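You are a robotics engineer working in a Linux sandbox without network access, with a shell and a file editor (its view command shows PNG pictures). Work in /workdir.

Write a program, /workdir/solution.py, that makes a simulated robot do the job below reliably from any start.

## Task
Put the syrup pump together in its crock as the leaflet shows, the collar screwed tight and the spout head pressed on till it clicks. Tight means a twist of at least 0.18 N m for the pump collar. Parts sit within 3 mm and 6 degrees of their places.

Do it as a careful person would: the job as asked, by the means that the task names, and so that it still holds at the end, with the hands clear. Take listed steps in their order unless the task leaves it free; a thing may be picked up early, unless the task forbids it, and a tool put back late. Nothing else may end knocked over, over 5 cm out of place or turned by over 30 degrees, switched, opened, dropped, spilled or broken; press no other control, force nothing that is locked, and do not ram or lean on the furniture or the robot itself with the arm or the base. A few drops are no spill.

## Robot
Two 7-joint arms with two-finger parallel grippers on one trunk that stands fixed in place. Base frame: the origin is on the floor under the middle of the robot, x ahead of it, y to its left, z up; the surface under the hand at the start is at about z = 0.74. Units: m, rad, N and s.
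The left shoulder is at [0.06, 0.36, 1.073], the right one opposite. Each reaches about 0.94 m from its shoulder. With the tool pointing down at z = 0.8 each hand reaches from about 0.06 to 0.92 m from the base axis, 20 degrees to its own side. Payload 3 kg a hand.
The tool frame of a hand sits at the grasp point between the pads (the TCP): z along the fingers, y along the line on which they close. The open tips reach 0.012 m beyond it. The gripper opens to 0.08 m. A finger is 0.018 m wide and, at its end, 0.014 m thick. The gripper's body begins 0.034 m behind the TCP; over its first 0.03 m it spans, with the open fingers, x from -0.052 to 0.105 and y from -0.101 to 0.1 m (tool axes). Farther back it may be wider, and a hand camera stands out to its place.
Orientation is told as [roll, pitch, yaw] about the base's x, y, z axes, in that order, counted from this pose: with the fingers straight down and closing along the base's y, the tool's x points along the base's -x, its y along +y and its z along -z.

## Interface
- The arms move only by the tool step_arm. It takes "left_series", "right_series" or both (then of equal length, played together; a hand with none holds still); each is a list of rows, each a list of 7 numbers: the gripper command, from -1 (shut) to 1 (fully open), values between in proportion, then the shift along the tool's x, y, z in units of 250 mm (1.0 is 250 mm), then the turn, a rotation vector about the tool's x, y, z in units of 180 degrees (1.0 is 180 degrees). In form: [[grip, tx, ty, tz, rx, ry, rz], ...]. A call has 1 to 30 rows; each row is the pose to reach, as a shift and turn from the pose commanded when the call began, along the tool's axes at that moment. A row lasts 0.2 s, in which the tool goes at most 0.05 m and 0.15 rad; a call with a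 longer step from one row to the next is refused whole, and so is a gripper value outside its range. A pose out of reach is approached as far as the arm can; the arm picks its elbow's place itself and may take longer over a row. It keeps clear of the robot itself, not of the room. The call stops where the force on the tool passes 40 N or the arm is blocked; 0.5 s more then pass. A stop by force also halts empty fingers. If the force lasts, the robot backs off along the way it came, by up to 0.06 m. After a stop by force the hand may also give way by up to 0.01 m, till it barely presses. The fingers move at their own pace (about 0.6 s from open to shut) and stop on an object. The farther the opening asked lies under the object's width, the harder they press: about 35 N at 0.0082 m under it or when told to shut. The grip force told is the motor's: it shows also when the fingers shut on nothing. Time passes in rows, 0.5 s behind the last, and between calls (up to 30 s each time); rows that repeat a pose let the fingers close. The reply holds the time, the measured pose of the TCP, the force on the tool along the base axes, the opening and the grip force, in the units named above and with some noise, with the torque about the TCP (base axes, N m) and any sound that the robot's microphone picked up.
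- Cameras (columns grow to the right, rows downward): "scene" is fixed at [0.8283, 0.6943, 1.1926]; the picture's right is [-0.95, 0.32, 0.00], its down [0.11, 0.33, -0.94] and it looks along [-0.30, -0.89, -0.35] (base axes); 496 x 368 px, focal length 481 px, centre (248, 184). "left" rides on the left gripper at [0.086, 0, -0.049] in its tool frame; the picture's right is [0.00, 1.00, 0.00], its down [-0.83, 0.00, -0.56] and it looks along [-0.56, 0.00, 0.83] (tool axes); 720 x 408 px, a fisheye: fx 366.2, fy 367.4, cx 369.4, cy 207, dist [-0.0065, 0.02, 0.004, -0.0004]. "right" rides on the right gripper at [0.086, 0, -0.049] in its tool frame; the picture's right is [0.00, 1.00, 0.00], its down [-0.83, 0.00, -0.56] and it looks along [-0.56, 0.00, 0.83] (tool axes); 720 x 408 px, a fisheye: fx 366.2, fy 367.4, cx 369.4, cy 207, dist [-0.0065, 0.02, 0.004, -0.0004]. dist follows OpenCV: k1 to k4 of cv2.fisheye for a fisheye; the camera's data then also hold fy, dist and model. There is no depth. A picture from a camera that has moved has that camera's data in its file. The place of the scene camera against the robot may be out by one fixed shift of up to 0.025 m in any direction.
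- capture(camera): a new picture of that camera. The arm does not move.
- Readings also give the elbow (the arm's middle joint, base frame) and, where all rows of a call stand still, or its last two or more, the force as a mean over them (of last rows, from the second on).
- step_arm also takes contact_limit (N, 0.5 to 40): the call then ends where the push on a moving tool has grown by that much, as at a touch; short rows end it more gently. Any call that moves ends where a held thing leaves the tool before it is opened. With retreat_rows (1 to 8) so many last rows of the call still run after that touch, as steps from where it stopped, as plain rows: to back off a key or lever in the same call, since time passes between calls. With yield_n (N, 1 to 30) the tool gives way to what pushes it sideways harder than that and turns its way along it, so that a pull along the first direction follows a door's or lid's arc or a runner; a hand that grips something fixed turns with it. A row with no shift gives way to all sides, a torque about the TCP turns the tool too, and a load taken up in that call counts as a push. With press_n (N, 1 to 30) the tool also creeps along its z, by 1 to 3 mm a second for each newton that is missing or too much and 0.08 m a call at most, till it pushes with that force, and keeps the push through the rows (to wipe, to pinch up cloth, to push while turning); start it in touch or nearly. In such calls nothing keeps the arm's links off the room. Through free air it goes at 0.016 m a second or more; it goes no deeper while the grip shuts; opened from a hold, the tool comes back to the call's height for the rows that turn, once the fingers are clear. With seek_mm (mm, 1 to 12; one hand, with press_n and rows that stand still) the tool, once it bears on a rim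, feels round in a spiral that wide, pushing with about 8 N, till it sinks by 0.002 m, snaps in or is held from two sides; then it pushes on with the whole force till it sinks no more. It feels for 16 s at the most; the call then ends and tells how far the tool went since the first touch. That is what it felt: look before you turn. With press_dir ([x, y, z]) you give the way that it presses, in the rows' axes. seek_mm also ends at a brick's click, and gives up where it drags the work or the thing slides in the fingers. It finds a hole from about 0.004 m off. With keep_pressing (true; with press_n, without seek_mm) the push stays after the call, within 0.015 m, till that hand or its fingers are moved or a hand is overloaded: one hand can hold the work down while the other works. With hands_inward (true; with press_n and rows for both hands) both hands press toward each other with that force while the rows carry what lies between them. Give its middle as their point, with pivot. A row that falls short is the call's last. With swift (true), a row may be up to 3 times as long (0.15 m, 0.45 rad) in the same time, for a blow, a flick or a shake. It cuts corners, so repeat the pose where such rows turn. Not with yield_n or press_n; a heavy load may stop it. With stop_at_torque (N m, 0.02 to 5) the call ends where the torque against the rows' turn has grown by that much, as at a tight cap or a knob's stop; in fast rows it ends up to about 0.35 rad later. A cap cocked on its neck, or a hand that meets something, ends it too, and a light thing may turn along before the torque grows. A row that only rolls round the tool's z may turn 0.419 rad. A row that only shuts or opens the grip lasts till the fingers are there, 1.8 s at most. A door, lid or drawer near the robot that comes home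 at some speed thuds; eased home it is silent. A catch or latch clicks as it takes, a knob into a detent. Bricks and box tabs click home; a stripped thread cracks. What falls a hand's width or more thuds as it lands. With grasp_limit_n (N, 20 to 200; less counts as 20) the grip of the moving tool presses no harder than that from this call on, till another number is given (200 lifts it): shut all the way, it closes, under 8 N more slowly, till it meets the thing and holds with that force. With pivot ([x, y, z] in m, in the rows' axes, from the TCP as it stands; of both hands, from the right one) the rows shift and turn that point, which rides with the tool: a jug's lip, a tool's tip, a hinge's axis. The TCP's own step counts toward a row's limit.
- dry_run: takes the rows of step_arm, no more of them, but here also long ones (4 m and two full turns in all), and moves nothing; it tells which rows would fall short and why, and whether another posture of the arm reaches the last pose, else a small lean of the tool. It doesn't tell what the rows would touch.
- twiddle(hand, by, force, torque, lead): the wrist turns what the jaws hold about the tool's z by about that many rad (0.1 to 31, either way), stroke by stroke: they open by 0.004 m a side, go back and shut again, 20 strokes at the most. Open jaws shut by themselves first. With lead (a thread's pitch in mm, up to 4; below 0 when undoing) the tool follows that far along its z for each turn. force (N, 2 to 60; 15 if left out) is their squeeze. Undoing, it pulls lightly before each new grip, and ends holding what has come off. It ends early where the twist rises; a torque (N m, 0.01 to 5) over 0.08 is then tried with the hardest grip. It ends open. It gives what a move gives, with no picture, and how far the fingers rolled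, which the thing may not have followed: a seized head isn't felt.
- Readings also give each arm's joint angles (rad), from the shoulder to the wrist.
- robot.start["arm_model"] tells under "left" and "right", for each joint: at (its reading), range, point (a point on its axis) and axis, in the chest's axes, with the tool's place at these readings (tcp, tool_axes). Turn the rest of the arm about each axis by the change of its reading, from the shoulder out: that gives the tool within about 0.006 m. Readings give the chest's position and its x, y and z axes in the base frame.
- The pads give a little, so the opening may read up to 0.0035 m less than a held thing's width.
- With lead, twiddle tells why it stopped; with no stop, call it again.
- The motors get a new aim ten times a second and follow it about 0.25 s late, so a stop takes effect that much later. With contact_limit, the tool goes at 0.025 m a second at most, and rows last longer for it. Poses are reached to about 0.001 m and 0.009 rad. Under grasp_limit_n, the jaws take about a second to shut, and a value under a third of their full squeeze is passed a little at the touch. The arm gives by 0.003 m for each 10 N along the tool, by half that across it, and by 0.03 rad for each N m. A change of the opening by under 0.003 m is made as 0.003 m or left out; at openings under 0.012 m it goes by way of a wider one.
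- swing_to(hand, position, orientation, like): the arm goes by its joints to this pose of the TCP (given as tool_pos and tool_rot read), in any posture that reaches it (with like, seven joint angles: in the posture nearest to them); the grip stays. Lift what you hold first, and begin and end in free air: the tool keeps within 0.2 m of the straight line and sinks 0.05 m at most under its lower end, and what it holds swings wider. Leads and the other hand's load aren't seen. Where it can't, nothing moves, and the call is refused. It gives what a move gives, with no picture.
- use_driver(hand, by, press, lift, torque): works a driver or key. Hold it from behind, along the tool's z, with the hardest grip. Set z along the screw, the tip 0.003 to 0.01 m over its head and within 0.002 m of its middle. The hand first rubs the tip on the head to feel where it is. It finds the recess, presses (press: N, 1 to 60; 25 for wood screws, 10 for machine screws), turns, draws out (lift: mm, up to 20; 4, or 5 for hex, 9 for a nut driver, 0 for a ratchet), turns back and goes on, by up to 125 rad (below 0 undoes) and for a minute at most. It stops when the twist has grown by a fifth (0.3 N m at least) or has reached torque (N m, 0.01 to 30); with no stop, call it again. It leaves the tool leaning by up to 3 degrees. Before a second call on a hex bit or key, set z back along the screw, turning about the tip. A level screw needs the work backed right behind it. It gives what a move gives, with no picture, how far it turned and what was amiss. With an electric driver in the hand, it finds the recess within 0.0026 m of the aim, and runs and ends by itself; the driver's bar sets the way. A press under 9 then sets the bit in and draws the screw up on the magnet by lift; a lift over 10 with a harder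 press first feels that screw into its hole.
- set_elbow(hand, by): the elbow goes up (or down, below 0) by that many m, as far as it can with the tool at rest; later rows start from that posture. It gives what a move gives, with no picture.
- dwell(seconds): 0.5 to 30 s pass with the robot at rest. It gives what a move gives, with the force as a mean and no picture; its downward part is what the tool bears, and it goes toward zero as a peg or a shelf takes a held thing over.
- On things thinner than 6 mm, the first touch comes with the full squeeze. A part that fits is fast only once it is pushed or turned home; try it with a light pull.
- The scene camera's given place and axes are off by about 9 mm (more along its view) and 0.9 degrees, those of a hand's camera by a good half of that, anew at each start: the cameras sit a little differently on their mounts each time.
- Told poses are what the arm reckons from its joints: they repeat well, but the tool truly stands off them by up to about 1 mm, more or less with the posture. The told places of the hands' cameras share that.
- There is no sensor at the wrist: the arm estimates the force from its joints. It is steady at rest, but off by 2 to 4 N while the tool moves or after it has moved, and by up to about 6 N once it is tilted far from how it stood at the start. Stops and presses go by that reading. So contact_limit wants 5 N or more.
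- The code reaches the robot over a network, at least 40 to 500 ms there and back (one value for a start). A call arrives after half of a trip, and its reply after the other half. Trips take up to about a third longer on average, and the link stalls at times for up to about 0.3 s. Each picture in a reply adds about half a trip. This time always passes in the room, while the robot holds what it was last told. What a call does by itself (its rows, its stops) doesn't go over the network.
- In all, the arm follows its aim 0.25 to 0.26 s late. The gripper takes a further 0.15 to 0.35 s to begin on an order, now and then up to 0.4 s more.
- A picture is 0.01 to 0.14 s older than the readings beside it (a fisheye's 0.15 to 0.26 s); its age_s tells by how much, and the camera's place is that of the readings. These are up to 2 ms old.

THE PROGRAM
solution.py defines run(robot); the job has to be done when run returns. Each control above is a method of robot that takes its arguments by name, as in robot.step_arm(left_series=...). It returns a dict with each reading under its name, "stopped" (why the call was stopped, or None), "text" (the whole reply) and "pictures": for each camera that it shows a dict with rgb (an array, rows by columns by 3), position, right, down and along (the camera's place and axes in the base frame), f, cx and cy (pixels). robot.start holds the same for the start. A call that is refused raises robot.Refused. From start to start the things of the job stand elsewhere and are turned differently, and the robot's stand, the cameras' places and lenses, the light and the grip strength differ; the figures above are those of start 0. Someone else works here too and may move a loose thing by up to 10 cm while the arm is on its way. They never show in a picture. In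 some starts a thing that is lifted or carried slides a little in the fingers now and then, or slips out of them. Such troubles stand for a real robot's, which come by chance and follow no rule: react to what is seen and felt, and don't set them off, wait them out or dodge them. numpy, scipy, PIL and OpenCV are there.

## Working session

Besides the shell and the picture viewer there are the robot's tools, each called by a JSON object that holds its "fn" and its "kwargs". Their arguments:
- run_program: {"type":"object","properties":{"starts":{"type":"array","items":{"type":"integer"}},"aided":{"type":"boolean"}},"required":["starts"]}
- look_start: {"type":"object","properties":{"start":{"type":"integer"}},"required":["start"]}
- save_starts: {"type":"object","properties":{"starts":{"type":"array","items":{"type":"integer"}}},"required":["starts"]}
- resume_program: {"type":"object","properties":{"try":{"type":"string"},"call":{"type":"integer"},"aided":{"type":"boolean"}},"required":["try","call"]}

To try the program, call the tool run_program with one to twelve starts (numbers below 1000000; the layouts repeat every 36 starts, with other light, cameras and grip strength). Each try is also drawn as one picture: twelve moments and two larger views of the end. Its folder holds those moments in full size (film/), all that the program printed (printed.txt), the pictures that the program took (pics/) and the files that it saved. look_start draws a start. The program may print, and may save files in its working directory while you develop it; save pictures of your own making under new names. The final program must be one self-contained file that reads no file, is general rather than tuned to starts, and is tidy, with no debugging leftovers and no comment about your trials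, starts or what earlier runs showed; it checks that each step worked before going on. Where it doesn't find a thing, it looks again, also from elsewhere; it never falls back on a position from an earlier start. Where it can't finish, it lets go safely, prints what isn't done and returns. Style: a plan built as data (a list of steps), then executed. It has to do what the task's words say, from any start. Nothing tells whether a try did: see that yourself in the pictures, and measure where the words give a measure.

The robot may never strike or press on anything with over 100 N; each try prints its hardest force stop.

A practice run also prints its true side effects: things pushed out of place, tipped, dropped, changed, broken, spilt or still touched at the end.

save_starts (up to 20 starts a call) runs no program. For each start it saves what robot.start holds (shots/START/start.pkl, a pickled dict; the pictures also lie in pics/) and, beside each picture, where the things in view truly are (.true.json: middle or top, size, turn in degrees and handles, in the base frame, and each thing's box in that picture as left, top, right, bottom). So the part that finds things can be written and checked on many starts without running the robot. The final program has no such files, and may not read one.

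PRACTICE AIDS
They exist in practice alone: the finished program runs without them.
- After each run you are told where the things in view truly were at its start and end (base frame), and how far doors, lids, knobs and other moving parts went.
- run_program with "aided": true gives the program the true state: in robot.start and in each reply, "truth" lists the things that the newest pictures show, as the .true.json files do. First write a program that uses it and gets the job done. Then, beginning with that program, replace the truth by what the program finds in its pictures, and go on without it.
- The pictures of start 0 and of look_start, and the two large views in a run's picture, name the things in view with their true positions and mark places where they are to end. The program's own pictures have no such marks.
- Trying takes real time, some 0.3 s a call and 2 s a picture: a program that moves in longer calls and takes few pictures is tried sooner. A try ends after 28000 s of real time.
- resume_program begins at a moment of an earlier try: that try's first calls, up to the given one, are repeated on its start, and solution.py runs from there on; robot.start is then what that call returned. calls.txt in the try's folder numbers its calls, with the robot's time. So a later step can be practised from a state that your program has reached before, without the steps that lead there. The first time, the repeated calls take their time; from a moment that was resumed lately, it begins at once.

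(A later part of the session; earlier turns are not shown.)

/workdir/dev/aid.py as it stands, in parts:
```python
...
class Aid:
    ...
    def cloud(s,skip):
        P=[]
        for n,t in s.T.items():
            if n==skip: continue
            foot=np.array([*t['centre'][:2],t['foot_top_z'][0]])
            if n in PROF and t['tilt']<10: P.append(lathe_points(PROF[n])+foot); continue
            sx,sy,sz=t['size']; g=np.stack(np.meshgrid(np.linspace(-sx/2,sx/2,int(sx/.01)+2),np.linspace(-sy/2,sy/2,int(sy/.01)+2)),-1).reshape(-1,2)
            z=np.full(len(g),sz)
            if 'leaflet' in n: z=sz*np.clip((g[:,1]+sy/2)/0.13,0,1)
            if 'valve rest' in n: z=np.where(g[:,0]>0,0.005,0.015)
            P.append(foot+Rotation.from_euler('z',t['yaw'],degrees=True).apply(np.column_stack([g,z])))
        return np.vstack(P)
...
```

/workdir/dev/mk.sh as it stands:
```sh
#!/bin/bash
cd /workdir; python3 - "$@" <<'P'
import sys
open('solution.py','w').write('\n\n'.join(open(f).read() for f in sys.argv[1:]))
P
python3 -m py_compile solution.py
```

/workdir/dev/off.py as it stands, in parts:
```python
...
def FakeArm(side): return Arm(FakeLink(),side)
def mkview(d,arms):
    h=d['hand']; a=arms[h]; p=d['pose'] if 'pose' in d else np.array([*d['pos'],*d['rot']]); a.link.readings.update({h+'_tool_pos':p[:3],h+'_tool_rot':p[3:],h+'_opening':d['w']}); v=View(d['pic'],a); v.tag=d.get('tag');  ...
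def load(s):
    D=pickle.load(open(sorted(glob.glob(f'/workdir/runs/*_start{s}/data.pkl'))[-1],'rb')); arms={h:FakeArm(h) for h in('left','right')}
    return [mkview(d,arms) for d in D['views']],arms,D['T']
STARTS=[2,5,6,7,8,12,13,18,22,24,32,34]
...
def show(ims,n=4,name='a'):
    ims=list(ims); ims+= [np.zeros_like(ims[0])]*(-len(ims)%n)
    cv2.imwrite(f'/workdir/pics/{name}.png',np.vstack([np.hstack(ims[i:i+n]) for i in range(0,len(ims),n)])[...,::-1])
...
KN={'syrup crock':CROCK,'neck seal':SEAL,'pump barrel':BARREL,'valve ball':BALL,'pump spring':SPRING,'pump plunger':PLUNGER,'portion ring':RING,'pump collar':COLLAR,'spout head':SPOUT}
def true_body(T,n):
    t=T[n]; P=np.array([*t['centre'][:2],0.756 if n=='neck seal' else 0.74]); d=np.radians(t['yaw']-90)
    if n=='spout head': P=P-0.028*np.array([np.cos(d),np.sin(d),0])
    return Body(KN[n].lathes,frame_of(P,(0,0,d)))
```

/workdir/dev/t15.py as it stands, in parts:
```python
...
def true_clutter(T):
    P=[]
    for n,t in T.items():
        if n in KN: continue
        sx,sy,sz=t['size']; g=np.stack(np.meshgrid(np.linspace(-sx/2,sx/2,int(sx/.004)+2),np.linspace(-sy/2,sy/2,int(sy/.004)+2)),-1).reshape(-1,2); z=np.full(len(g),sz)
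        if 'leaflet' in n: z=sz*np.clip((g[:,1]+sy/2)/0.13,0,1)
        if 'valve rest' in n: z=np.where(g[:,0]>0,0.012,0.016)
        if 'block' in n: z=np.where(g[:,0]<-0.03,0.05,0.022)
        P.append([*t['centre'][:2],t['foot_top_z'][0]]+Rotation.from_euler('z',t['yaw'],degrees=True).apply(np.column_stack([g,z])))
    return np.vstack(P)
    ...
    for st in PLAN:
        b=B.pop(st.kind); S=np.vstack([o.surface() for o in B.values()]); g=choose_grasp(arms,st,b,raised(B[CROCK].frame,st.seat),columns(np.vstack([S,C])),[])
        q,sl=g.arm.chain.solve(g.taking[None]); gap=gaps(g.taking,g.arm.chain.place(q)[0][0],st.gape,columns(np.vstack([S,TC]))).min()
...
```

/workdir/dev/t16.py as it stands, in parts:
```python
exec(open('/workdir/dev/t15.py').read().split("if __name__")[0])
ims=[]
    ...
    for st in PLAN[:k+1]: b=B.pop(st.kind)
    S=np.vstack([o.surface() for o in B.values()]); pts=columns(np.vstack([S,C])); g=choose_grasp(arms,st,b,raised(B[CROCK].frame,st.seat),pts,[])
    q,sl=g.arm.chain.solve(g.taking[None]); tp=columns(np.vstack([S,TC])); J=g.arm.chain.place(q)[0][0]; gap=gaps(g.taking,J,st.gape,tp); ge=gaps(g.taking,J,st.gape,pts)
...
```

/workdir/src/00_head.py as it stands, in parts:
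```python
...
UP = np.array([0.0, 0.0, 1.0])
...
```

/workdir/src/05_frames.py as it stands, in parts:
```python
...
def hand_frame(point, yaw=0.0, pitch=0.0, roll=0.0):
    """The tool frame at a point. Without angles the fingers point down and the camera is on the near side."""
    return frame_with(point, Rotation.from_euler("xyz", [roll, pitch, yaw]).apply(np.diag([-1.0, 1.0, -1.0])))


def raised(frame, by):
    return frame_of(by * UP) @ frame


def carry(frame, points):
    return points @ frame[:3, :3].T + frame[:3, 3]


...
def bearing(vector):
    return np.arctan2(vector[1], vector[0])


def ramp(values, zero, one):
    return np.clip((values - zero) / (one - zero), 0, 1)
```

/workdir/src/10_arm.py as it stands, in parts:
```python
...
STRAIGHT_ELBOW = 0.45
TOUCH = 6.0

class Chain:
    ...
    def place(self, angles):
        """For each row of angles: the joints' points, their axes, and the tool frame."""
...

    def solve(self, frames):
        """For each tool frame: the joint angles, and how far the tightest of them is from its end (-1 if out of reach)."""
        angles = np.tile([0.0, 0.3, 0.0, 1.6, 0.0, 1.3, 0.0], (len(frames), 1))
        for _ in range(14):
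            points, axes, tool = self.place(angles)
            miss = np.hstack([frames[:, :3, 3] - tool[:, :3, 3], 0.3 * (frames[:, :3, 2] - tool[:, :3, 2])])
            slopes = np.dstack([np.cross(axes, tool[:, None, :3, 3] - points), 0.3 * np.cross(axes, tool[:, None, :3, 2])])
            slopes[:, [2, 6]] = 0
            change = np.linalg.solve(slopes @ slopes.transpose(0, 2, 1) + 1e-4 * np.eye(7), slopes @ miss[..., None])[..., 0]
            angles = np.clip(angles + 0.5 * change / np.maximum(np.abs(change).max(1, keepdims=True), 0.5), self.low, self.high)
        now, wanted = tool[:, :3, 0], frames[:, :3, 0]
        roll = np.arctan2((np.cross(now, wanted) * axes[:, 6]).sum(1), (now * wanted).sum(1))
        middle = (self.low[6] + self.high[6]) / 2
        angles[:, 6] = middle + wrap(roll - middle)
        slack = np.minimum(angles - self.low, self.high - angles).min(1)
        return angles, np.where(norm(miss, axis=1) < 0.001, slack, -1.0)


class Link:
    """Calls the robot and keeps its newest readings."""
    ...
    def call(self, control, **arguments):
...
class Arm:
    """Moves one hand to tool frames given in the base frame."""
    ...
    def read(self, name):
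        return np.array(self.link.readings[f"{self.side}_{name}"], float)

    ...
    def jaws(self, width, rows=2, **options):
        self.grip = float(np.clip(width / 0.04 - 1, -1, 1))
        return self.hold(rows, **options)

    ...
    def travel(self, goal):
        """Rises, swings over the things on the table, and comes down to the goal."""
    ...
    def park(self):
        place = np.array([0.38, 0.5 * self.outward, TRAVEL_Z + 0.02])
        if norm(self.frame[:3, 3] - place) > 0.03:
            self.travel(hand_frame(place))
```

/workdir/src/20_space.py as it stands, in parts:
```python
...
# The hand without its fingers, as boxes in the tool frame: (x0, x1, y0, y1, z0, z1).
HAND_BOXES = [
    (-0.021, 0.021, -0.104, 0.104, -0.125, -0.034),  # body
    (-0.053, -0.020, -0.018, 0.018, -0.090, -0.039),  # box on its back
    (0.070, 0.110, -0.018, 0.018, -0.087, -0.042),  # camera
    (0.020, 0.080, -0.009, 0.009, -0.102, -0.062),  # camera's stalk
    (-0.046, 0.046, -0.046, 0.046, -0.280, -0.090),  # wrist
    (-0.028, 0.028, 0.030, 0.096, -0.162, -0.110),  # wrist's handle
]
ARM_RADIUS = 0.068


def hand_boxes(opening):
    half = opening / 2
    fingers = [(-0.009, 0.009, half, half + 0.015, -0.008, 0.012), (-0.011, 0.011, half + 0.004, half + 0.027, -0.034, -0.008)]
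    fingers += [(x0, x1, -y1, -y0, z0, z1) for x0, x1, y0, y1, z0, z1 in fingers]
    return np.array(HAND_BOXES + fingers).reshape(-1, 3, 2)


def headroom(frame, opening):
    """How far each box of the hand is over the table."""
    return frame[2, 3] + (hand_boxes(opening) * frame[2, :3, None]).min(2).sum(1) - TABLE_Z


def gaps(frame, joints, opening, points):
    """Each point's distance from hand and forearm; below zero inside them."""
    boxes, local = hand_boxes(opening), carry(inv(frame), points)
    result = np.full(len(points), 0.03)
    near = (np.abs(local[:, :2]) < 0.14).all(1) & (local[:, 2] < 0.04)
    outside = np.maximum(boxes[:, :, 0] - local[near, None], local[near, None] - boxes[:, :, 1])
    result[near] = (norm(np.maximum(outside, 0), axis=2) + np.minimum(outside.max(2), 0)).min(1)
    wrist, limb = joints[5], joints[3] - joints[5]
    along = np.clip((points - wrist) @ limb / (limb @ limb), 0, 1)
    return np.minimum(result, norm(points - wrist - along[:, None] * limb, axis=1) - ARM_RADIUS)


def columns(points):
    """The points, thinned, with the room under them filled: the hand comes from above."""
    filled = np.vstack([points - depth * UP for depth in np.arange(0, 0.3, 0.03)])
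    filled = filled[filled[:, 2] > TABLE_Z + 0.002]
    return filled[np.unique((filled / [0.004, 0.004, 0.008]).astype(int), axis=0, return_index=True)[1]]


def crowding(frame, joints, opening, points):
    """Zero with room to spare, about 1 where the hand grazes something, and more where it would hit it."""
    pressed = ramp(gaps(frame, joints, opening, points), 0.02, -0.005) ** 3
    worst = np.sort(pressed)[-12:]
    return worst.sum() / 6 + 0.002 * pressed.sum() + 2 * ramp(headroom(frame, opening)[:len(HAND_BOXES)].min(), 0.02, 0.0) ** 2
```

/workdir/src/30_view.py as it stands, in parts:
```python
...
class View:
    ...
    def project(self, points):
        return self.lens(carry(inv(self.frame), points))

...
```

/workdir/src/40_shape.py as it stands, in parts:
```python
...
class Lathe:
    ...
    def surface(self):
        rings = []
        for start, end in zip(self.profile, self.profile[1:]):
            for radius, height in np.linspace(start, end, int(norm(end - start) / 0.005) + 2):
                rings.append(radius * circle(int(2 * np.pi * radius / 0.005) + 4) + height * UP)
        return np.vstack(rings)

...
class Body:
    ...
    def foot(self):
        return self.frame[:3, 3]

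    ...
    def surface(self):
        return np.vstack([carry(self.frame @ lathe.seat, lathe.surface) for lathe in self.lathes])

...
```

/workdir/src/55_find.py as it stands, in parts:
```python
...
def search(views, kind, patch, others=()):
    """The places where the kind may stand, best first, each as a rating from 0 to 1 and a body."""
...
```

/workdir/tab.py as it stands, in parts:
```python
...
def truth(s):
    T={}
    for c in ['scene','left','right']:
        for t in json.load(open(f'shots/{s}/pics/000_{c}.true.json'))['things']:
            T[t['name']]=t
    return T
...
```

View /workdir/runs/028_start24/film.png

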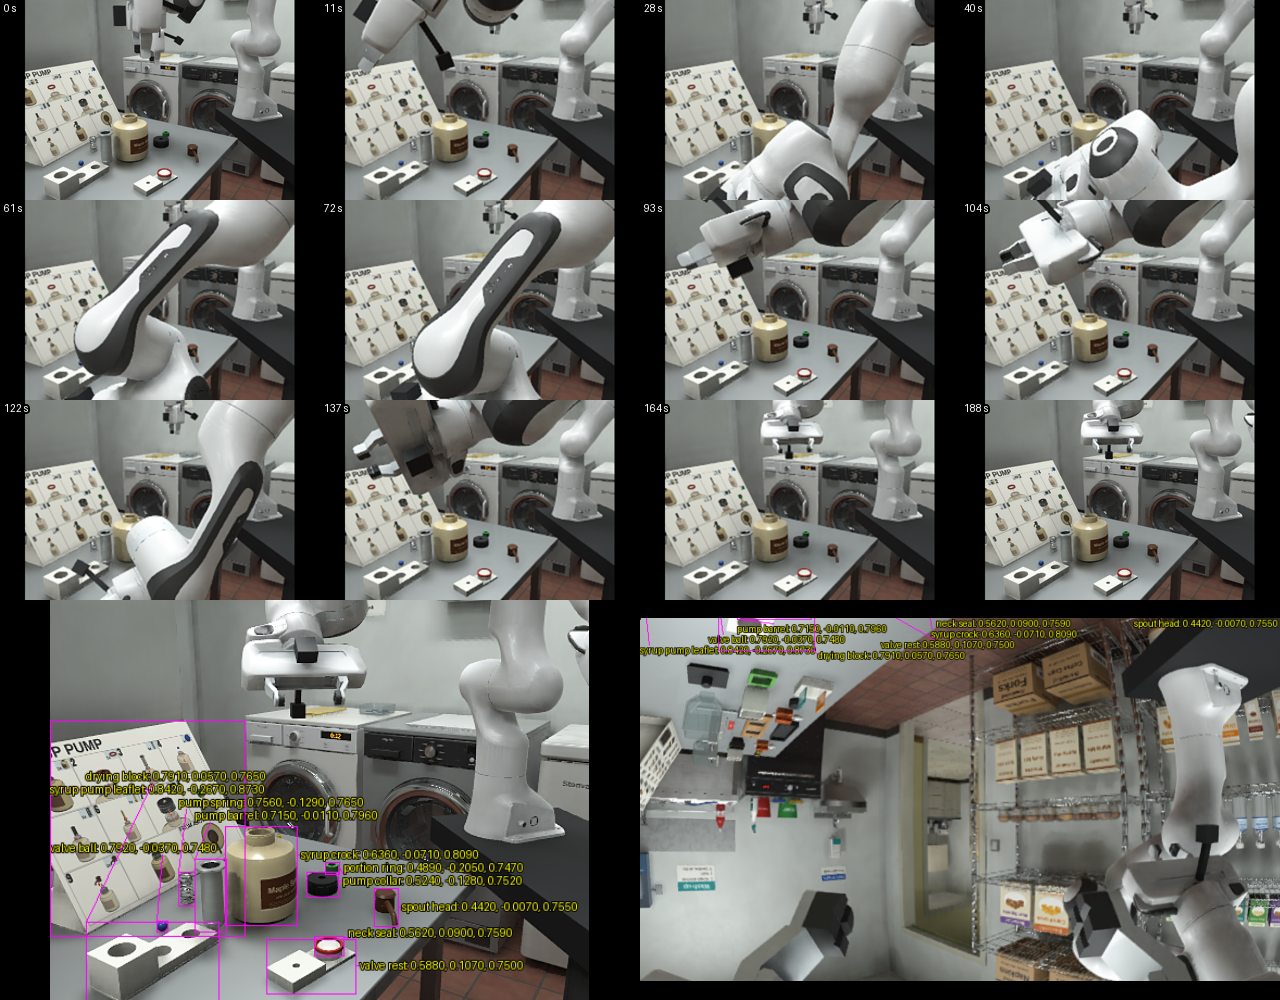

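```bash
cd /workdir && python3 - <<'P'
p='src/20_space.py'; s=open(p).read()
a=s.index('HAND_BOXES = ['); b=s.index('ARM_RADIUS = ')
s=s[:a]+'''HAND_BOXES = [
    (-0.020, 0.020, -0.090, 0.090, -0.125, -0.034),  # body
    (-0.016, 0.016, -0.103, 0.103, -0.125, -0.038),  # its ends
    (-0.052, -0.020, -0.013, 0.013, -0.090, -0.041),  # box on its back
    (0.068, 0.099, -0.018, 0.018, -0.090, -0.048),  # camera
    (0.020, 0.111, -0.018, 0.018, -0.102, -0.061),  # its rear and its stalk
    (-0.046, 0.046, -0.046, 0.046, -0.280, -0.090),  # wrist
    (-0.028, 0.028, 0.030, 0.096, -0.162, -0.110),  # wrist's handle
]
'''+s[b:]
a=s.index('def crowding')
s=s[:a]+'''def crowding(frame, joints, opening, solid, clutter):
    """Zero with room to spare, about 2 where the hand grazes something, and more where it would hit it.

    Solid points are exact; clutter has some stray points, so it counts by their number.
    """
    least = min(gaps(frame, joints, opening, solid).min(initial=1), headroom(frame, opening)[:len(HAND_BOXES)].min())
    return 2.5 * np.exp(-least / 0.003) + 0.3 * np.exp(-np.maximum(gaps(frame, joints, opening, clutter), -0.002) / 0.003).sum()
'''
s=s.replace("result = np.full(len(points), 0.03)","result = np.ones(len(points))")
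open(p,'w').write(s)
p='src/10_arm.py'; s=open(p).read()
s=s.replace('''    def solve(self, frames):
        """For each tool frame: the joint angles, and how far the tightest of them is from its end (-1 if out of reach)."""
        angles = np.tile([0.0, 0.3, 0.0, 1.6, 0.0, 1.3, 0.0], (len(frames), 1))''','''    def solve(self, frames, like=EASY_POSTURE):
        """For each tool frame: the joint angles, and how far the tightest of them is from its end (-1 if out of reach)."""
        angles = np.broadcast_to(like, (len(frames), 7)) * [1, 1, 0, 1, 1, 1, 0]''').replace("TOUCH = 6.0","EASY_POSTURE = (0.0, 0.3, 0.0, 1.6, 0.0, 1.3, 0.0)\nTOUCH = 6.0")
s=s.replace("for _ in range(14):","for _ in range(16):")
open(p,'w').write(s)
P
cat > src/65_grasp.py <<'E'
# ---------------------------------------------------------------- choosing a grasp

SPINS = np.arange(48) * np.pi / 24
LEANS = np.arange(-9, 12) * 0.1
HOVER = 0.09


def grips(step):
    """Tool frames in the part's frame, for each spin about its axis and each lean about the jaws' line."""
    return np.array([[hand_frame((step.tips + 0.012 * np.cos(lean) + 0.009 * abs(np.sin(lean))) * UP, spin, lean)
                      for lean in LEANS] for spin in SPINS])


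class Approaches:
    """A table of tool frames that an arm might come down to, and how awkward each is."""

    def __init__(self, arm, frames, opening, obstacles):
        self.frames, self.opening = frames, opening
        flat, shape = frames.reshape(-1, 4, 4), frames.shape[:2]
        angles, slack = arm.chain.solve(flat)
        slack = np.minimum(slack, arm.chain.solve(raised(flat, HOVER), angles)[1] + 0.05)
        strain = 2 * ramp(slack, 0.5, 0.15) ** 2 + 0.5 * norm(flat[:, :2, 3] - arm.shoulder[:2], axis=1) + 0.2 * np.abs(angles[:, 4])
        self.strain = np.where(slack > 0.15, strain, np.inf).reshape(shape)
        self.angles, self.joints = angles.reshape(*shape, 7), arm.chain.place(angles)[0].reshape(*shape, 7, 3)
        self.obstacles = [points[norm(points[:, :2] - flat[0, :2, 3], axis=1) < 0.4] for points in obstacles]

    def crowding(self, index):
        return crowding(self.frames[index], self.joints[index], self.opening, *self.obstacles)


def cheapest(costs, extra):
    """The index with the least sum of its cost and extra(index), which is slow to work out; and that sum."""
    best, least = None, np.inf
    for index in zip(*np.unravel_index(np.argsort(costs, axis=None), costs.shape)):
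        if costs[index] >= least:
            break
        total = costs[index] + extra(index)
        if total < least:
            best, least = index, total
    return best, least


@dataclass
class Grasp:
    cost: float
    arm: Arm
    held: np.ndarray  # the part's frame in the tool frame
    spin: float  # the part's turn against its seat
    taking_posture: np.ndarray
    putting_posture: np.ndarray


def best_grasp(arm, step, body, seat, obstacles, failed):
    """The arm's least awkward way to take the body and bring it to its seat, unlike the tool frames that failed."""
    table = grips(step)
    take = Approaches(arm, body.frame @ table, step.gape, obstacles)
    put = Approaches(arm, raised(seat, step.short) @ table, step.gape, obstacles)
    costs = take.strain + np.abs(LEANS) * (3 if step.finish in ("screw", "press") else 1)
    for frame in failed:
        costs = costs + 4 * ramp(norm(take.frames[..., :3, :] - frame[:3], axis=(2, 3)), 0.8, 0.2)
    if step.kind is SPOUT:
        beside_tube = np.where(np.abs(np.sin(SPINS)) < 0.65, np.sin(SPINS) ** 2 + 0.3 * (np.cos(SPINS) > 0), np.inf)
        taking, cost = cheapest(costs + put.strain + beside_tube[:, None], lambda index: take.crowding(index) + put.crowding(index))
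        putting = taking
    else:
        taking, cost = cheapest(costs + put.strain.min(0), take.crowding)
        putting = taking and cheapest(np.where(LEANS == LEANS[taking[1]], put.strain, np.inf), put.crowding)[0]
    return taking and Grasp(cost, arm, inv(table[taking]), SPINS[putting[0]] - SPINS[taking[0]], take.angles[taking], put.angles[putting])
E
python3 - <<'P'
p='/workdir/dev/t15.py'; s=open(p).read()
s=s.replace("if __name__","""def choose_grasp(arms,*a): return min([g for g in (best_grasp(arm,*a) for arm in arms) if g],key=lambda g:g.cost)
if __name__""").replace("columns(np.vstack([S,C])),[])","(columns(S),columns(C)),[]); g.taking=b.frame@inv(g.held)")
open(p,'w').write(s)
p='/workdir/dev/t16.py'; s=open(p).read()
s=s.replace("st.seat),pts,[])","st.seat),(columns(S),columns(C)),[]); g.taking=b.frame@inv(g.held)")
open(p,'w').write(s)
P
python3 dev/t15.py $(seq 0 17) > /tmp/a0 & python3 dev/t15.py $(seq 18 35) > /tmp/a1; wait; cat /tmp/a0 /tmp/a1 | python3 -c "
import sys,re
for l in sys.stdin:
    p=l.split('|'); print(l[:4],[x.strip() for x in p if int(re.search(r' g(-?\d+)',x)[1])<4 or float(re.search(r' c([\d.]+)',x)[1])>2.2 or re.search(r' t[3-9]\d',x)],l.split()[-1])"
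```

```text
0    ['rrel r c1.6 g16 t46'] 7s
1    [] 9s
2 *  ['ball l c1.9 g7 t34'] 8s
3    [] 13s
4    [] 17s
5 *  ['ball r c2.3 g3 t29'] 14s
6 *  ['ball l c2.8 g-6'] 8s
7 *  [] 8s
8 *  ['rrel l c1.5 g72 t34'] 16s
9    [] 11s
10   ['ball l c11.5 g-5 t17'] 10s
11 * [] 8s
12 * [] 10s
13 * ['rrel l c1.8 g31 t46', 'ball l c5.4 g-4 t11', 'ring l c2.6 g2 t40'] 10s
14   [] 7s
15   [] 12s
16   [] 16s
17   [] 7s
18 * [] 12s
19   ['ball l c1.8 g27 t34'] 10s
20   [] 18s
21 * [] 8s
22 * ['ball l c19.0 g-11 t34'] 8s
23   [] 20s
24 * ['ball r c1.2 g1 t6'] 9s
25   [] 7s
26   [] 14s
27   [] 8s
28   ['ring l c2.9 g6 t11'] 7s
29 * [] 16s
30   [] 8s
31   [] 12s
32 * [] 10s
33   [] 15s
34 * ['ball l c2.2 g8 t46'] 15s
35   ['35   seal l c2.3 g3 t17'] 7s
```

```bash
cd /workdir && python3 dev/t16.py 6:2 10:2 13:2 22:2 && grep -E "^(10|22) " tab.txt | grep -E "0.016, 0.016|0.17, 0.06|0.112, 0.112|0.42, " && cat > dev/t17.py <<'E'
exec(open('/workdir/dev/t15.py').read().split("if __name__")[0])
ims=[]
for s in (10,22):
    T=truth(s); B={k:true_body(T,n) for n,k in KN.items()}; TC=true_clutter(T); st=PLAN[2]
    for x in PLAN[:3]: b=B.pop(x.kind)
    P=columns(np.vstack([o.surface() for o in B.values()]+[TC])); P=P[norm(P[:,:2]-b.foot[:2],axis=1)<0.4]; F=b.frame@grips(st)
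    for side in('left','right'):
        a=FakeArm(side); q,sl=a.chain.solve(F.reshape(-1,4,4)); J=a.chain.place(q)[0]
        G=np.array([min(gaps(f,j,st.gape,P).min(),headroom(f,st.gape)[:7].min()) if x>=0 else -1 for f,j,x in zip(F.reshape(-1,4,4),J,sl)])
        for lo in(0,0.08,0.15):
            k=np.where(sl>=lo,G,-1).argmax(); print(s,side,lo,'gap',round(G[k]*1e3,1),'slack',sl[k].round(2),'yaw',np.degrees(bearing(-F.reshape(-1,4,4)[k,:3,0])).round(),'lean',LEANS[k%len(LEANS)].round(1),q[k].round(2))
E
python3 dev/t17.py
```

```text
10 [0.76, 0.095, 0.765] [0.17, 0.06, 0.05] -135.0 0 [0.74, 0.79] 
22 [0.76, 0.025, 0.765] [0.17, 0.06, 0.05] -135.0 0 [0.74, 0.79] 
10 [0.601, -0.035, 0.809] [0.112, 0.112, 0.138] -135.0 0 [0.74, 0.878] 
22 [0.601, -0.106, 0.809] [0.112, 0.112, 0.138] -135.0 0 [0.74, 0.878] 
10 [0.858, -0.215, 0.873] [0.42, 0.193, 0.265] -129.0 0 [0.74, 1.005] 
22 [0.803, -0.306, 0.873] [0.42, 0.193, 0.265] -128.0 0 [0.74, 1.005] 
10 [0.868, 0.153, 0.748] [0.016, 0.016, 0.016] 16.0 0 [0.74, 0.756] 
22 [0.853, -0.007, 0.748] [0.016, 0.016, 0.016] 173.0 0 [0.74, 0.756] 
10 left 0 gap -2.8 slack 0.18 yaw 38.0 lean -0.4 [ 0.3   1.42  0.    0.63 -0.42  0.9   1.21]
10 left 0.08 gap -2.8 slack 0.18 yaw 38.0 lean -0.4 [ 0.3   1.42  0.    0.63 -0.42  0.9   1.21]
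10 left 0.15 gap -2.8 slack 0.18 yaw 38.0 lean -0.4 [ 0.3   1.42  0.    0.63 -0.42  0.9   1.21]
10 right 0 gap -1000.0 slack -1.0 yaw -74.0 lean -0.9 [ 0.75  1.73  0.    0.45 -0.9   1.75  2.3 ]
10 right 0.08 gap -1000.0 slack -1.0 yaw -74.0 lean -0.9 [ 0.75  1.73  0.    0.45 -0.9   1.75  2.3 ]
10 right 0.15 gap -1000.0 slack -1.0 yaw -74.0 lean -0.9 [ 0.75  1.73  0.    0.45 -0.9   1.75  2.3 ]
22 left 0 gap -2.8 slack 0.03 yaw 158.0 lean 0.5 [ 0.44  1.56  0.    0.48 -0.04  0.61 -3.06]
22 left 0.08 gap -6.5 slack 0.22 yaw 150.0 lean 0.7 [ 0.45  1.42  0.    0.84  0.23  0.19 -3.42]
22 left 0.15 gap -6.5 slack 0.22 yaw 150.0 lean 0.7 [ 0.45  1.42  0.    0.84  0.23  0.19 -3.42]
22 right 0 gap -18.2 slack 0.11 yaw 45.0 lean -0.5 [ 0.4   1.5   0.    0.56  0.32  0.64 -0.61]
22 right 0.08 gap -18.2 slack 0.11 yaw 45.0 lean -0.5 [ 0.4   1.5   0.    0.56  0.32  0.64 -0.61]
22 right 0.15 gap -18.7 slack 0.2 yaw 60.0 lean -0.7 [ 0.38  1.46  0.    0.65  0.79  0.6  -1.25]
```

View /workdir/pics/a.png

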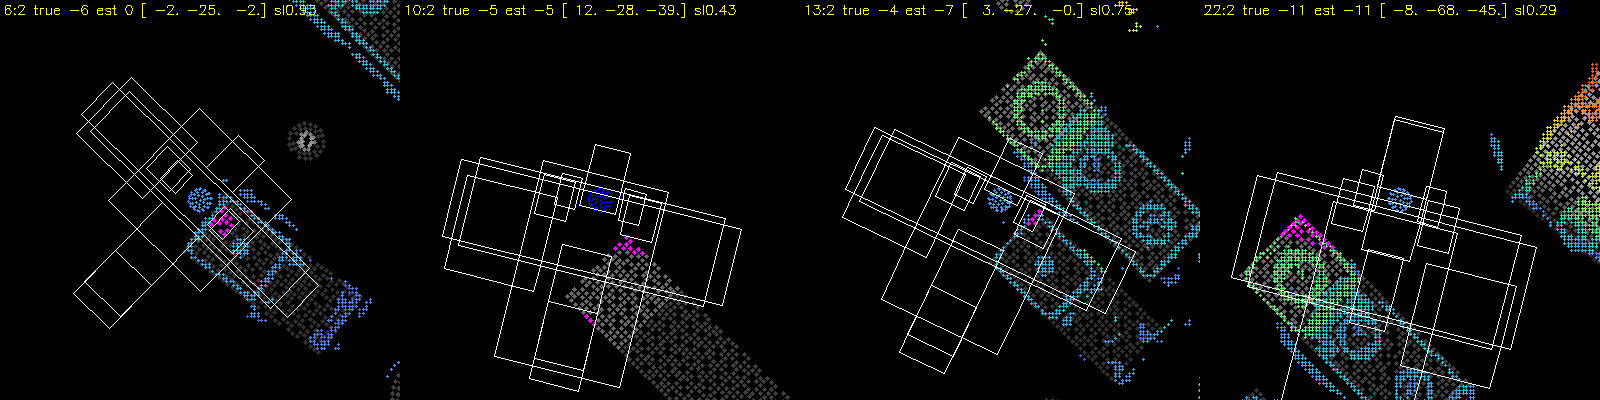

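```bash
cd /workdir && cat > dev/t18.py <<'E'
exec(open('/workdir/dev/off.py').read())
A={'drying block':[], 'valve rest':[]}
for s in STARTS+[21,29,11]:
    (P,sc,w,n),T=pickle.load(open(f'/tmp/ob{s}.pkl','rb')); m=(w>=0.55*n)&(w>=4)&(sc>0.17)&(P[:,2]>0.743); P=P[m]
    for k in A:
        if k in T:
            t=T[k]; L=Rotation.from_euler('z',-t['yaw'],degrees=True).apply(P-[*t['centre'][:2],0.74]); L+=np.random.uniform(-1,1,L.shape)*[0,0,0.002]; A[k].append(L[(np.abs(L[:,:2])<np.array(t['size'][:2])/2+0.015).all(1)])
ims=[]
for k,L in A.items():
    L=np.vstack(L)*1e3
    for ax,rg in((1,(-50,50)),(2,(-20,80))):
        H=np.histogram2d(L[:,ax],L[:,0],bins=(100,200),range=(rg,(-100,100)))[0][::-1]; im=cv2.resize(cv2.applyColorMap(np.clip(np.sqrt(H/H.max())*255,0,255).astype('u1'),cv2.COLORMAP_INFERNO)[...,::-1],None,fx=3.5,fy=3.5,interpolation=0)
        for z in range(-100,100,10): im[:6,int((z+100)*3.5)]=255
        for z in range(0,100,10): im[int(z*3.5),::8]=160
        ims.append(im)
show(ims,2)
E
python3 dev/t18.py; cat > dev/e9.py <<'E'
import pickle
def run(robot):
    link=Link(robot); l,r=Arm(link,'left'),Arm(link,'right'); l.park(); r.park()
    a=l; a.jaws(0.03); out=[]
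    r.travel(hand_frame([0.52,-0.16,1.14],1.57,-0.9))
    for yaw,lean in ((0,0),(-1.57,0),(1.2,0),(-3.0,0)):
        a.travel(hand_frame([0.52,0.12,1.03],yaw,lean))
        p=link.call('capture',camera='right')['pictures']['right']; out.append((dict(pic=p,hand='right',pose=np.r_[r.read('tool_pos'),r.read('tool_rot')],w=0.08),a.frame))
        pickle.dump(out,open('h.pkl','wb'))
E
dev/mk.sh src/0*.py src/10_arm.py src/20_space.py dev/e9.py
```

```text
(no output)
```

{"fn": "run_program", "kwargs": {"starts": [24], "aided": true}}

```text
start 24: the program ran to its end; ended at 42 s after 20 calls; force stops 0; side effects: none; picture: runs/029_start24/film.png
truly, at the start (base frame, m): neck seal middle [0.562, 0.09, 0.759], turned -146.0 degrees; pump barrel middle [0.715, -0.011, 0.796], turned 30.0 degrees; valve ball middle [0.792, -0.037, 0.748], turned 139.0 degrees; pump spring middle [0.756, -0.129, 0.765], turned 149.0 degrees; pump plunger middle [0.587, -0.217, 0.779], turned 86.0 degrees; portion ring middle [0.489, -0.205, 0.747], turned 140.0 degrees; pump collar middle [0.524, -0.128, 0.752], turned -52.0 degrees; spout head middle [0.442, -0.007, 0.755], turned 174.0 degrees; syrup crock middle [0.636, -0.071, 0.809], turned -135.0 degrees; valve rest middle [0.588, 0.107, 0.75], turned -146.0 degrees; syrup pump leaflet middle [0.842, -0.267, 0.873], turned -129.0 degrees; drying block middle [0.791, 0.057, 0.765], turned -135.0 degrees
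truly, at the end (base frame, m): neck seal middle [0.562, 0.09, 0.759], turned -146.0 degrees; pump barrel middle [0.715, -0.011, 0.796], turned 30.0 degrees; valve ball middle [0.792, -0.037, 0.748], turned 139.0 degrees; pump spring middle [0.756, -0.129, 0.765], turned 149.0 degrees; pump plunger middle [0.587, -0.217, 0.779], turned 86.0 degrees; portion ring middle [0.489, -0.205, 0.747], turned 140.0 degrees; pump collar middle [0.524, -0.128, 0.752], turned -52.0 degrees; spout head middle [0.442, -0.007, 0.755], turned 174.0 degrees; valve rest middle [0.588, 0.107, 0.75], turned -146.0 degrees; syrup crock middle [0.636, -0.071, 0.809], turned -135.0 degrees; drying block middle [0.791, 0.057, 0.765], turned -135.0 degrees
```

View /workdir/pics/a.png

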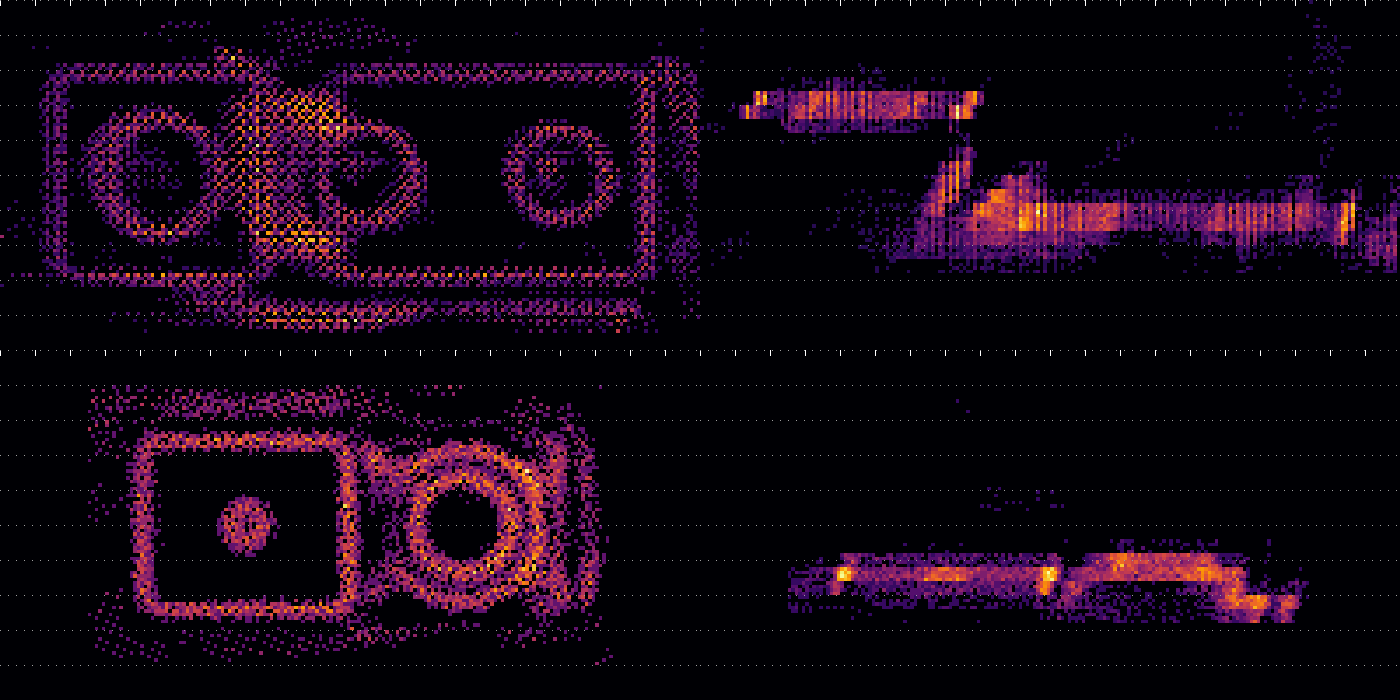

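```bash
cd /workdir && cat > dev/t19.py <<'E'
exec(open('/workdir/dev/off.py').read())
arms={'right':FakeArm('right')}; arms['right'].mount=pickle.load(open('dev/mounts.pkl','rb'))[24][0]['right']; ims=[]
for d,f in pickle.load(open('runs/029_start24/h.pkl','rb')):
    v=mkview(d,arms); c=v.project(carry(f,np.array([0.01,0,-0.07]))); z=2.3; M=np.array([[-z,0,400+z*c[0]],[0,-z,300+z*c[1]]]); im=cv2.warpAffine(v.rgb,M,(800,600),flags=cv2.INTER_CUBIC)
    for box in hand_boxes(0.03):
        C=np.stack(np.meshgrid(*box,indexing='ij'),-1).reshape(-1,3)
        for i in range(8):
            for b in(1,2,4):
                if not i&b: cv2.polylines(im,[(v.project(carry(f,np.linspace(C[i],C[i|b],8)))@M[:,:2].T+M[:,2]).astype(int)],False,(255,0,255),1,cv2.LINE_AA)
    ims.append(im)
show(ims,2)
E
python3 dev/t19.py
```

```text
(no output)
```

View /workdir/pics/a.png

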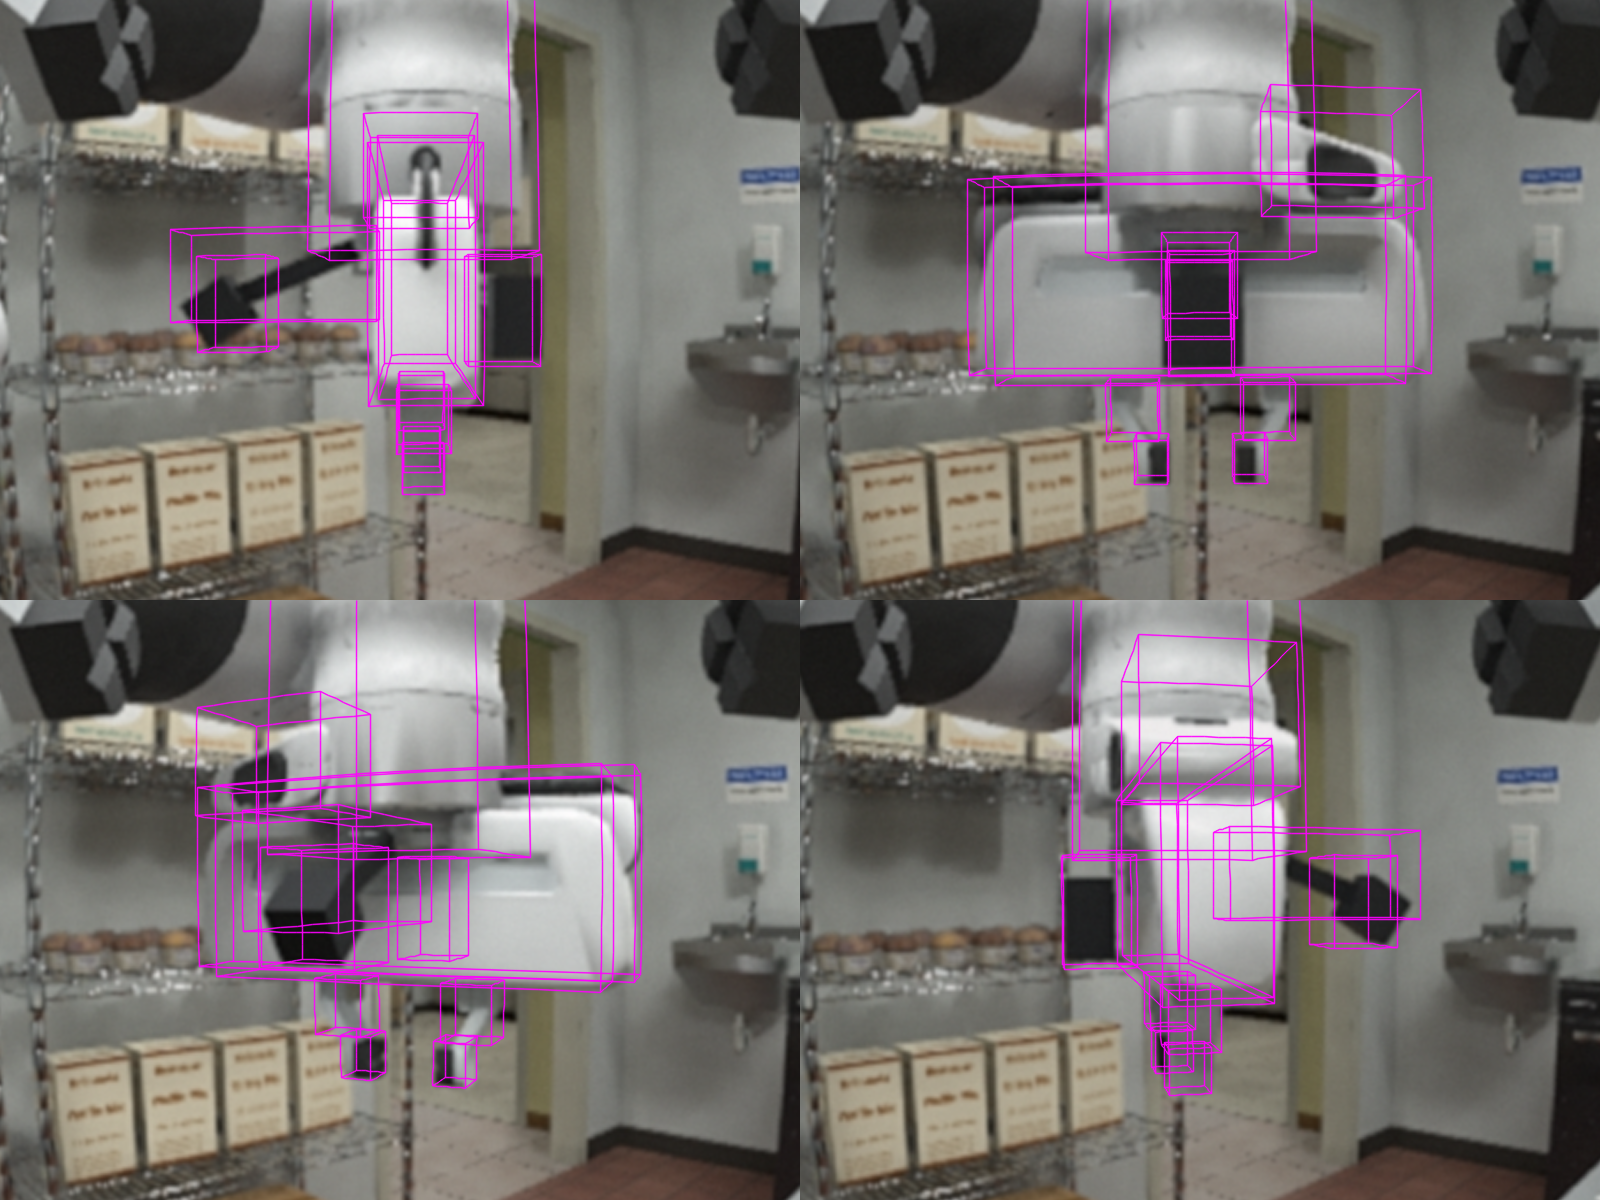

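```bash
cd /workdir && python3 - <<'P'
p='src/20_space.py'; s=open(p).read()
a=s.index('HAND_BOXES = ['); b=s.index('ARM_RADIUS = ')
s=s[:a]+'''HAND_BOXES = [
    (-0.020, 0.020, -0.090, 0.090, -0.112, -0.034),  # body
    (-0.016, 0.016, -0.103, 0.103, -0.112, -0.038),  # its ends
    (-0.052, -0.020, -0.014, 0.014, -0.090, -0.041),  # box on its back
    (0.074, 0.099, -0.014, 0.014, -0.084, -0.049),  # camera
    (0.050, 0.110, -0.014, 0.014, -0.092, -0.064),  # its rear and its stalk
    (0.020, 0.050, -0.007, 0.007, -0.102, -0.079),
    (-0.046, 0.046, -0.046, 0.046, -0.280, -0.100),  # wrist
    (-0.028, 0.028, 0.030, 0.096, -0.155, -0.110),  # wrist's handle
]
'''+s[b:]
open(p,'w').write(s)
p='dev/t15.py'; s=open(p).read()
s=s.replace("0.012,0.016)","0.005,0.015)").replace("g[:,0]<-0.03,0.05,0.022","g[:,0]<-0.025,0.05,0.018")
open(p,'w').write(s)
P
cat > dev/t17.py <<'E'
exec(open('/workdir/dev/t15.py').read().split("if __name__")[0])
import dataclasses
for s in (6,13,10,22):
    T=truth(s); B={k:true_body(T,n) for n,k in KN.items()}; TC=true_clutter(T)
    for x in PLAN[:3]: b=B.pop(x.kind)
    P=columns(np.vstack([o.surface() for o in B.values()]+[TC])); P=P[norm(P[:,:2]-b.foot[:2],axis=1)<0.25]
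    for tips,gape in((0.0025,0.032),(0.0025,0.024),(0.005,0.024)):
        st=dataclasses.replace(PLAN[2],tips=tips,gape=gape); F=b.frame@grips(st)
        a=FakeArm('left'); q,sl=a.chain.solve(F.reshape(-1,4,4)); J=a.chain.place(q)[0]
        G=np.array([min(gaps(f,j,st.gape,P).min(),headroom(f,st.gape)[:8].min()) if x>=0 else -1 for f,j,x in zip(F.reshape(-1,4,4),J,sl)])
        for lo in(0.02,0.15)[s in(6,13):]:
            k=np.where(sl>=lo,G,-1).argmax(); print(s,tips,gape,lo,'gap',round(G[k]*1e3,1),'slack',sl[k].round(2),'yaw',np.degrees(bearing(-F.reshape(-1,4,4)[k,:3,0])).round(),'lean',LEANS[k%len(LEANS)].round(1),q[k].round(2),(carry(inv(F.reshape(-1,4,4)[k]),P[gaps(F.reshape(-1,4,4)[k],J[k],gape,P).argmin()])*1e3).round())
E
python3 dev/t17.py
```

```text
6 0.0025 0.032 0.15 gap 4.4 slack 0.93 yaw -127.0 lean 0.0 [ 0.26  0.62  0.    2.11  0.    0.41 -1.95] [-13. -21.  -1.]
6 0.0025 0.024 0.15 gap 4.4 slack 0.93 yaw -127.0 lean 0.0 [ 0.26  0.62  0.    2.11  0.    0.41 -1.95] [-13. -21.  -1.]
6 0.005 0.024 0.15 gap 4.6 slack 0.65 yaw 53.0 lean -0.1 [ 0.26  0.61  0.    2.13 -0.26  0.37  1.42] [14. 21.  1.]
13 0.0025 0.032 0.15 gap 16.1 slack 0.66 yaw 42.0 lean 0.0 [0.32 1.07 0.   1.22 0.   0.85 1.05] [ 25. -15.  -1.]
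13 0.0025 0.024 0.15 gap 16.0 slack 0.66 yaw 42.0 lean 0.0 [0.32 1.07 0.   1.22 0.   0.85 1.05] [ 25. -15.  -1.]
13 0.005 0.024 0.15 gap 16.2 slack 0.69 yaw -138.0 lean 0.1 [ 0.33  1.04  0.    1.29 -0.13  0.77 -1.99] [-25.  15.   0.]
10 0.0025 0.032 0.02 gap -2.7 slack 0.18 yaw 38.0 lean -0.4 [ 0.3   1.42  0.    0.63 -0.42  0.9   1.21] [ 73.  10. -67.]
10 0.0025 0.032 0.15 gap -2.7 slack 0.18 yaw 38.0 lean -0.4 [ 0.3   1.42  0.    0.63 -0.42  0.9   1.21] [ 73.  10. -67.]
10 0.0025 0.024 0.02 gap -2.7 slack 0.18 yaw 38.0 lean -0.4 [ 0.3   1.42  0.    0.63 -0.42  0.9   1.21] [ 73.  10. -67.]
10 0.0025 0.024 0.15 gap -2.7 slack 0.18 yaw 38.0 lean -0.4 [ 0.3   1.42  0.    0.63 -0.42  0.9   1.21] [ 73.  10. -67.]
10 0.005 0.024 0.02 gap -1.5 slack 0.11 yaw -14.0 lean -0.2 [ 0.25  1.44  0.    0.56 -0.    0.94  0.01] [ 17. -28. -35.]
10 0.005 0.024 0.15 gap -1.7 slack 0.2 yaw 38.0 lean -0.4 [ 0.3   1.41  0.    0.65 -0.42  0.9   1.21] [ 18.   2. -41.]
22 0.0025 0.032 0.02 gap -3.4 slack 0.03 yaw -22.0 lean -0.5 [ 0.44  1.56  0.    0.48 -0.04  0.61  0.08] [ 95.  10. -52.]
22 0.0025 0.032 0.15 gap -7.5 slack 0.3 yaw 158.0 lean 0.6 [ 0.43  1.43  0.    0.76 -0.08  0.35 -3.03] [-12. -61. -48.]
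22 0.0025 0.024 0.02 gap -3.4 slack 0.03 yaw -22.0 lean -0.5 [ 0.44  1.56  0.    0.48 -0.04  0.61  0.08] [ 95.  10. -52.]
22 0.0025 0.024 0.15 gap -7.5 slack 0.3 yaw 158.0 lean 0.6 [ 0.43  1.43  0.    0.76 -0.08  0.35 -3.03] [-12. -61. -48.]
22 0.005 0.024 0.02 gap -1.8 slack 0.09 yaw -22.0 lean -0.5 [ 0.44  1.52  0.    0.54 -0.04  0.58  0.08] [ 97.   6. -51.]
22 0.005 0.024 0.15 gap -7.2 slack 0.31 yaw 158.0 lean 0.6 [ 0.43  1.42  0.    0.77 -0.08  0.35 -3.03] [-33.  -7. -59.]
```

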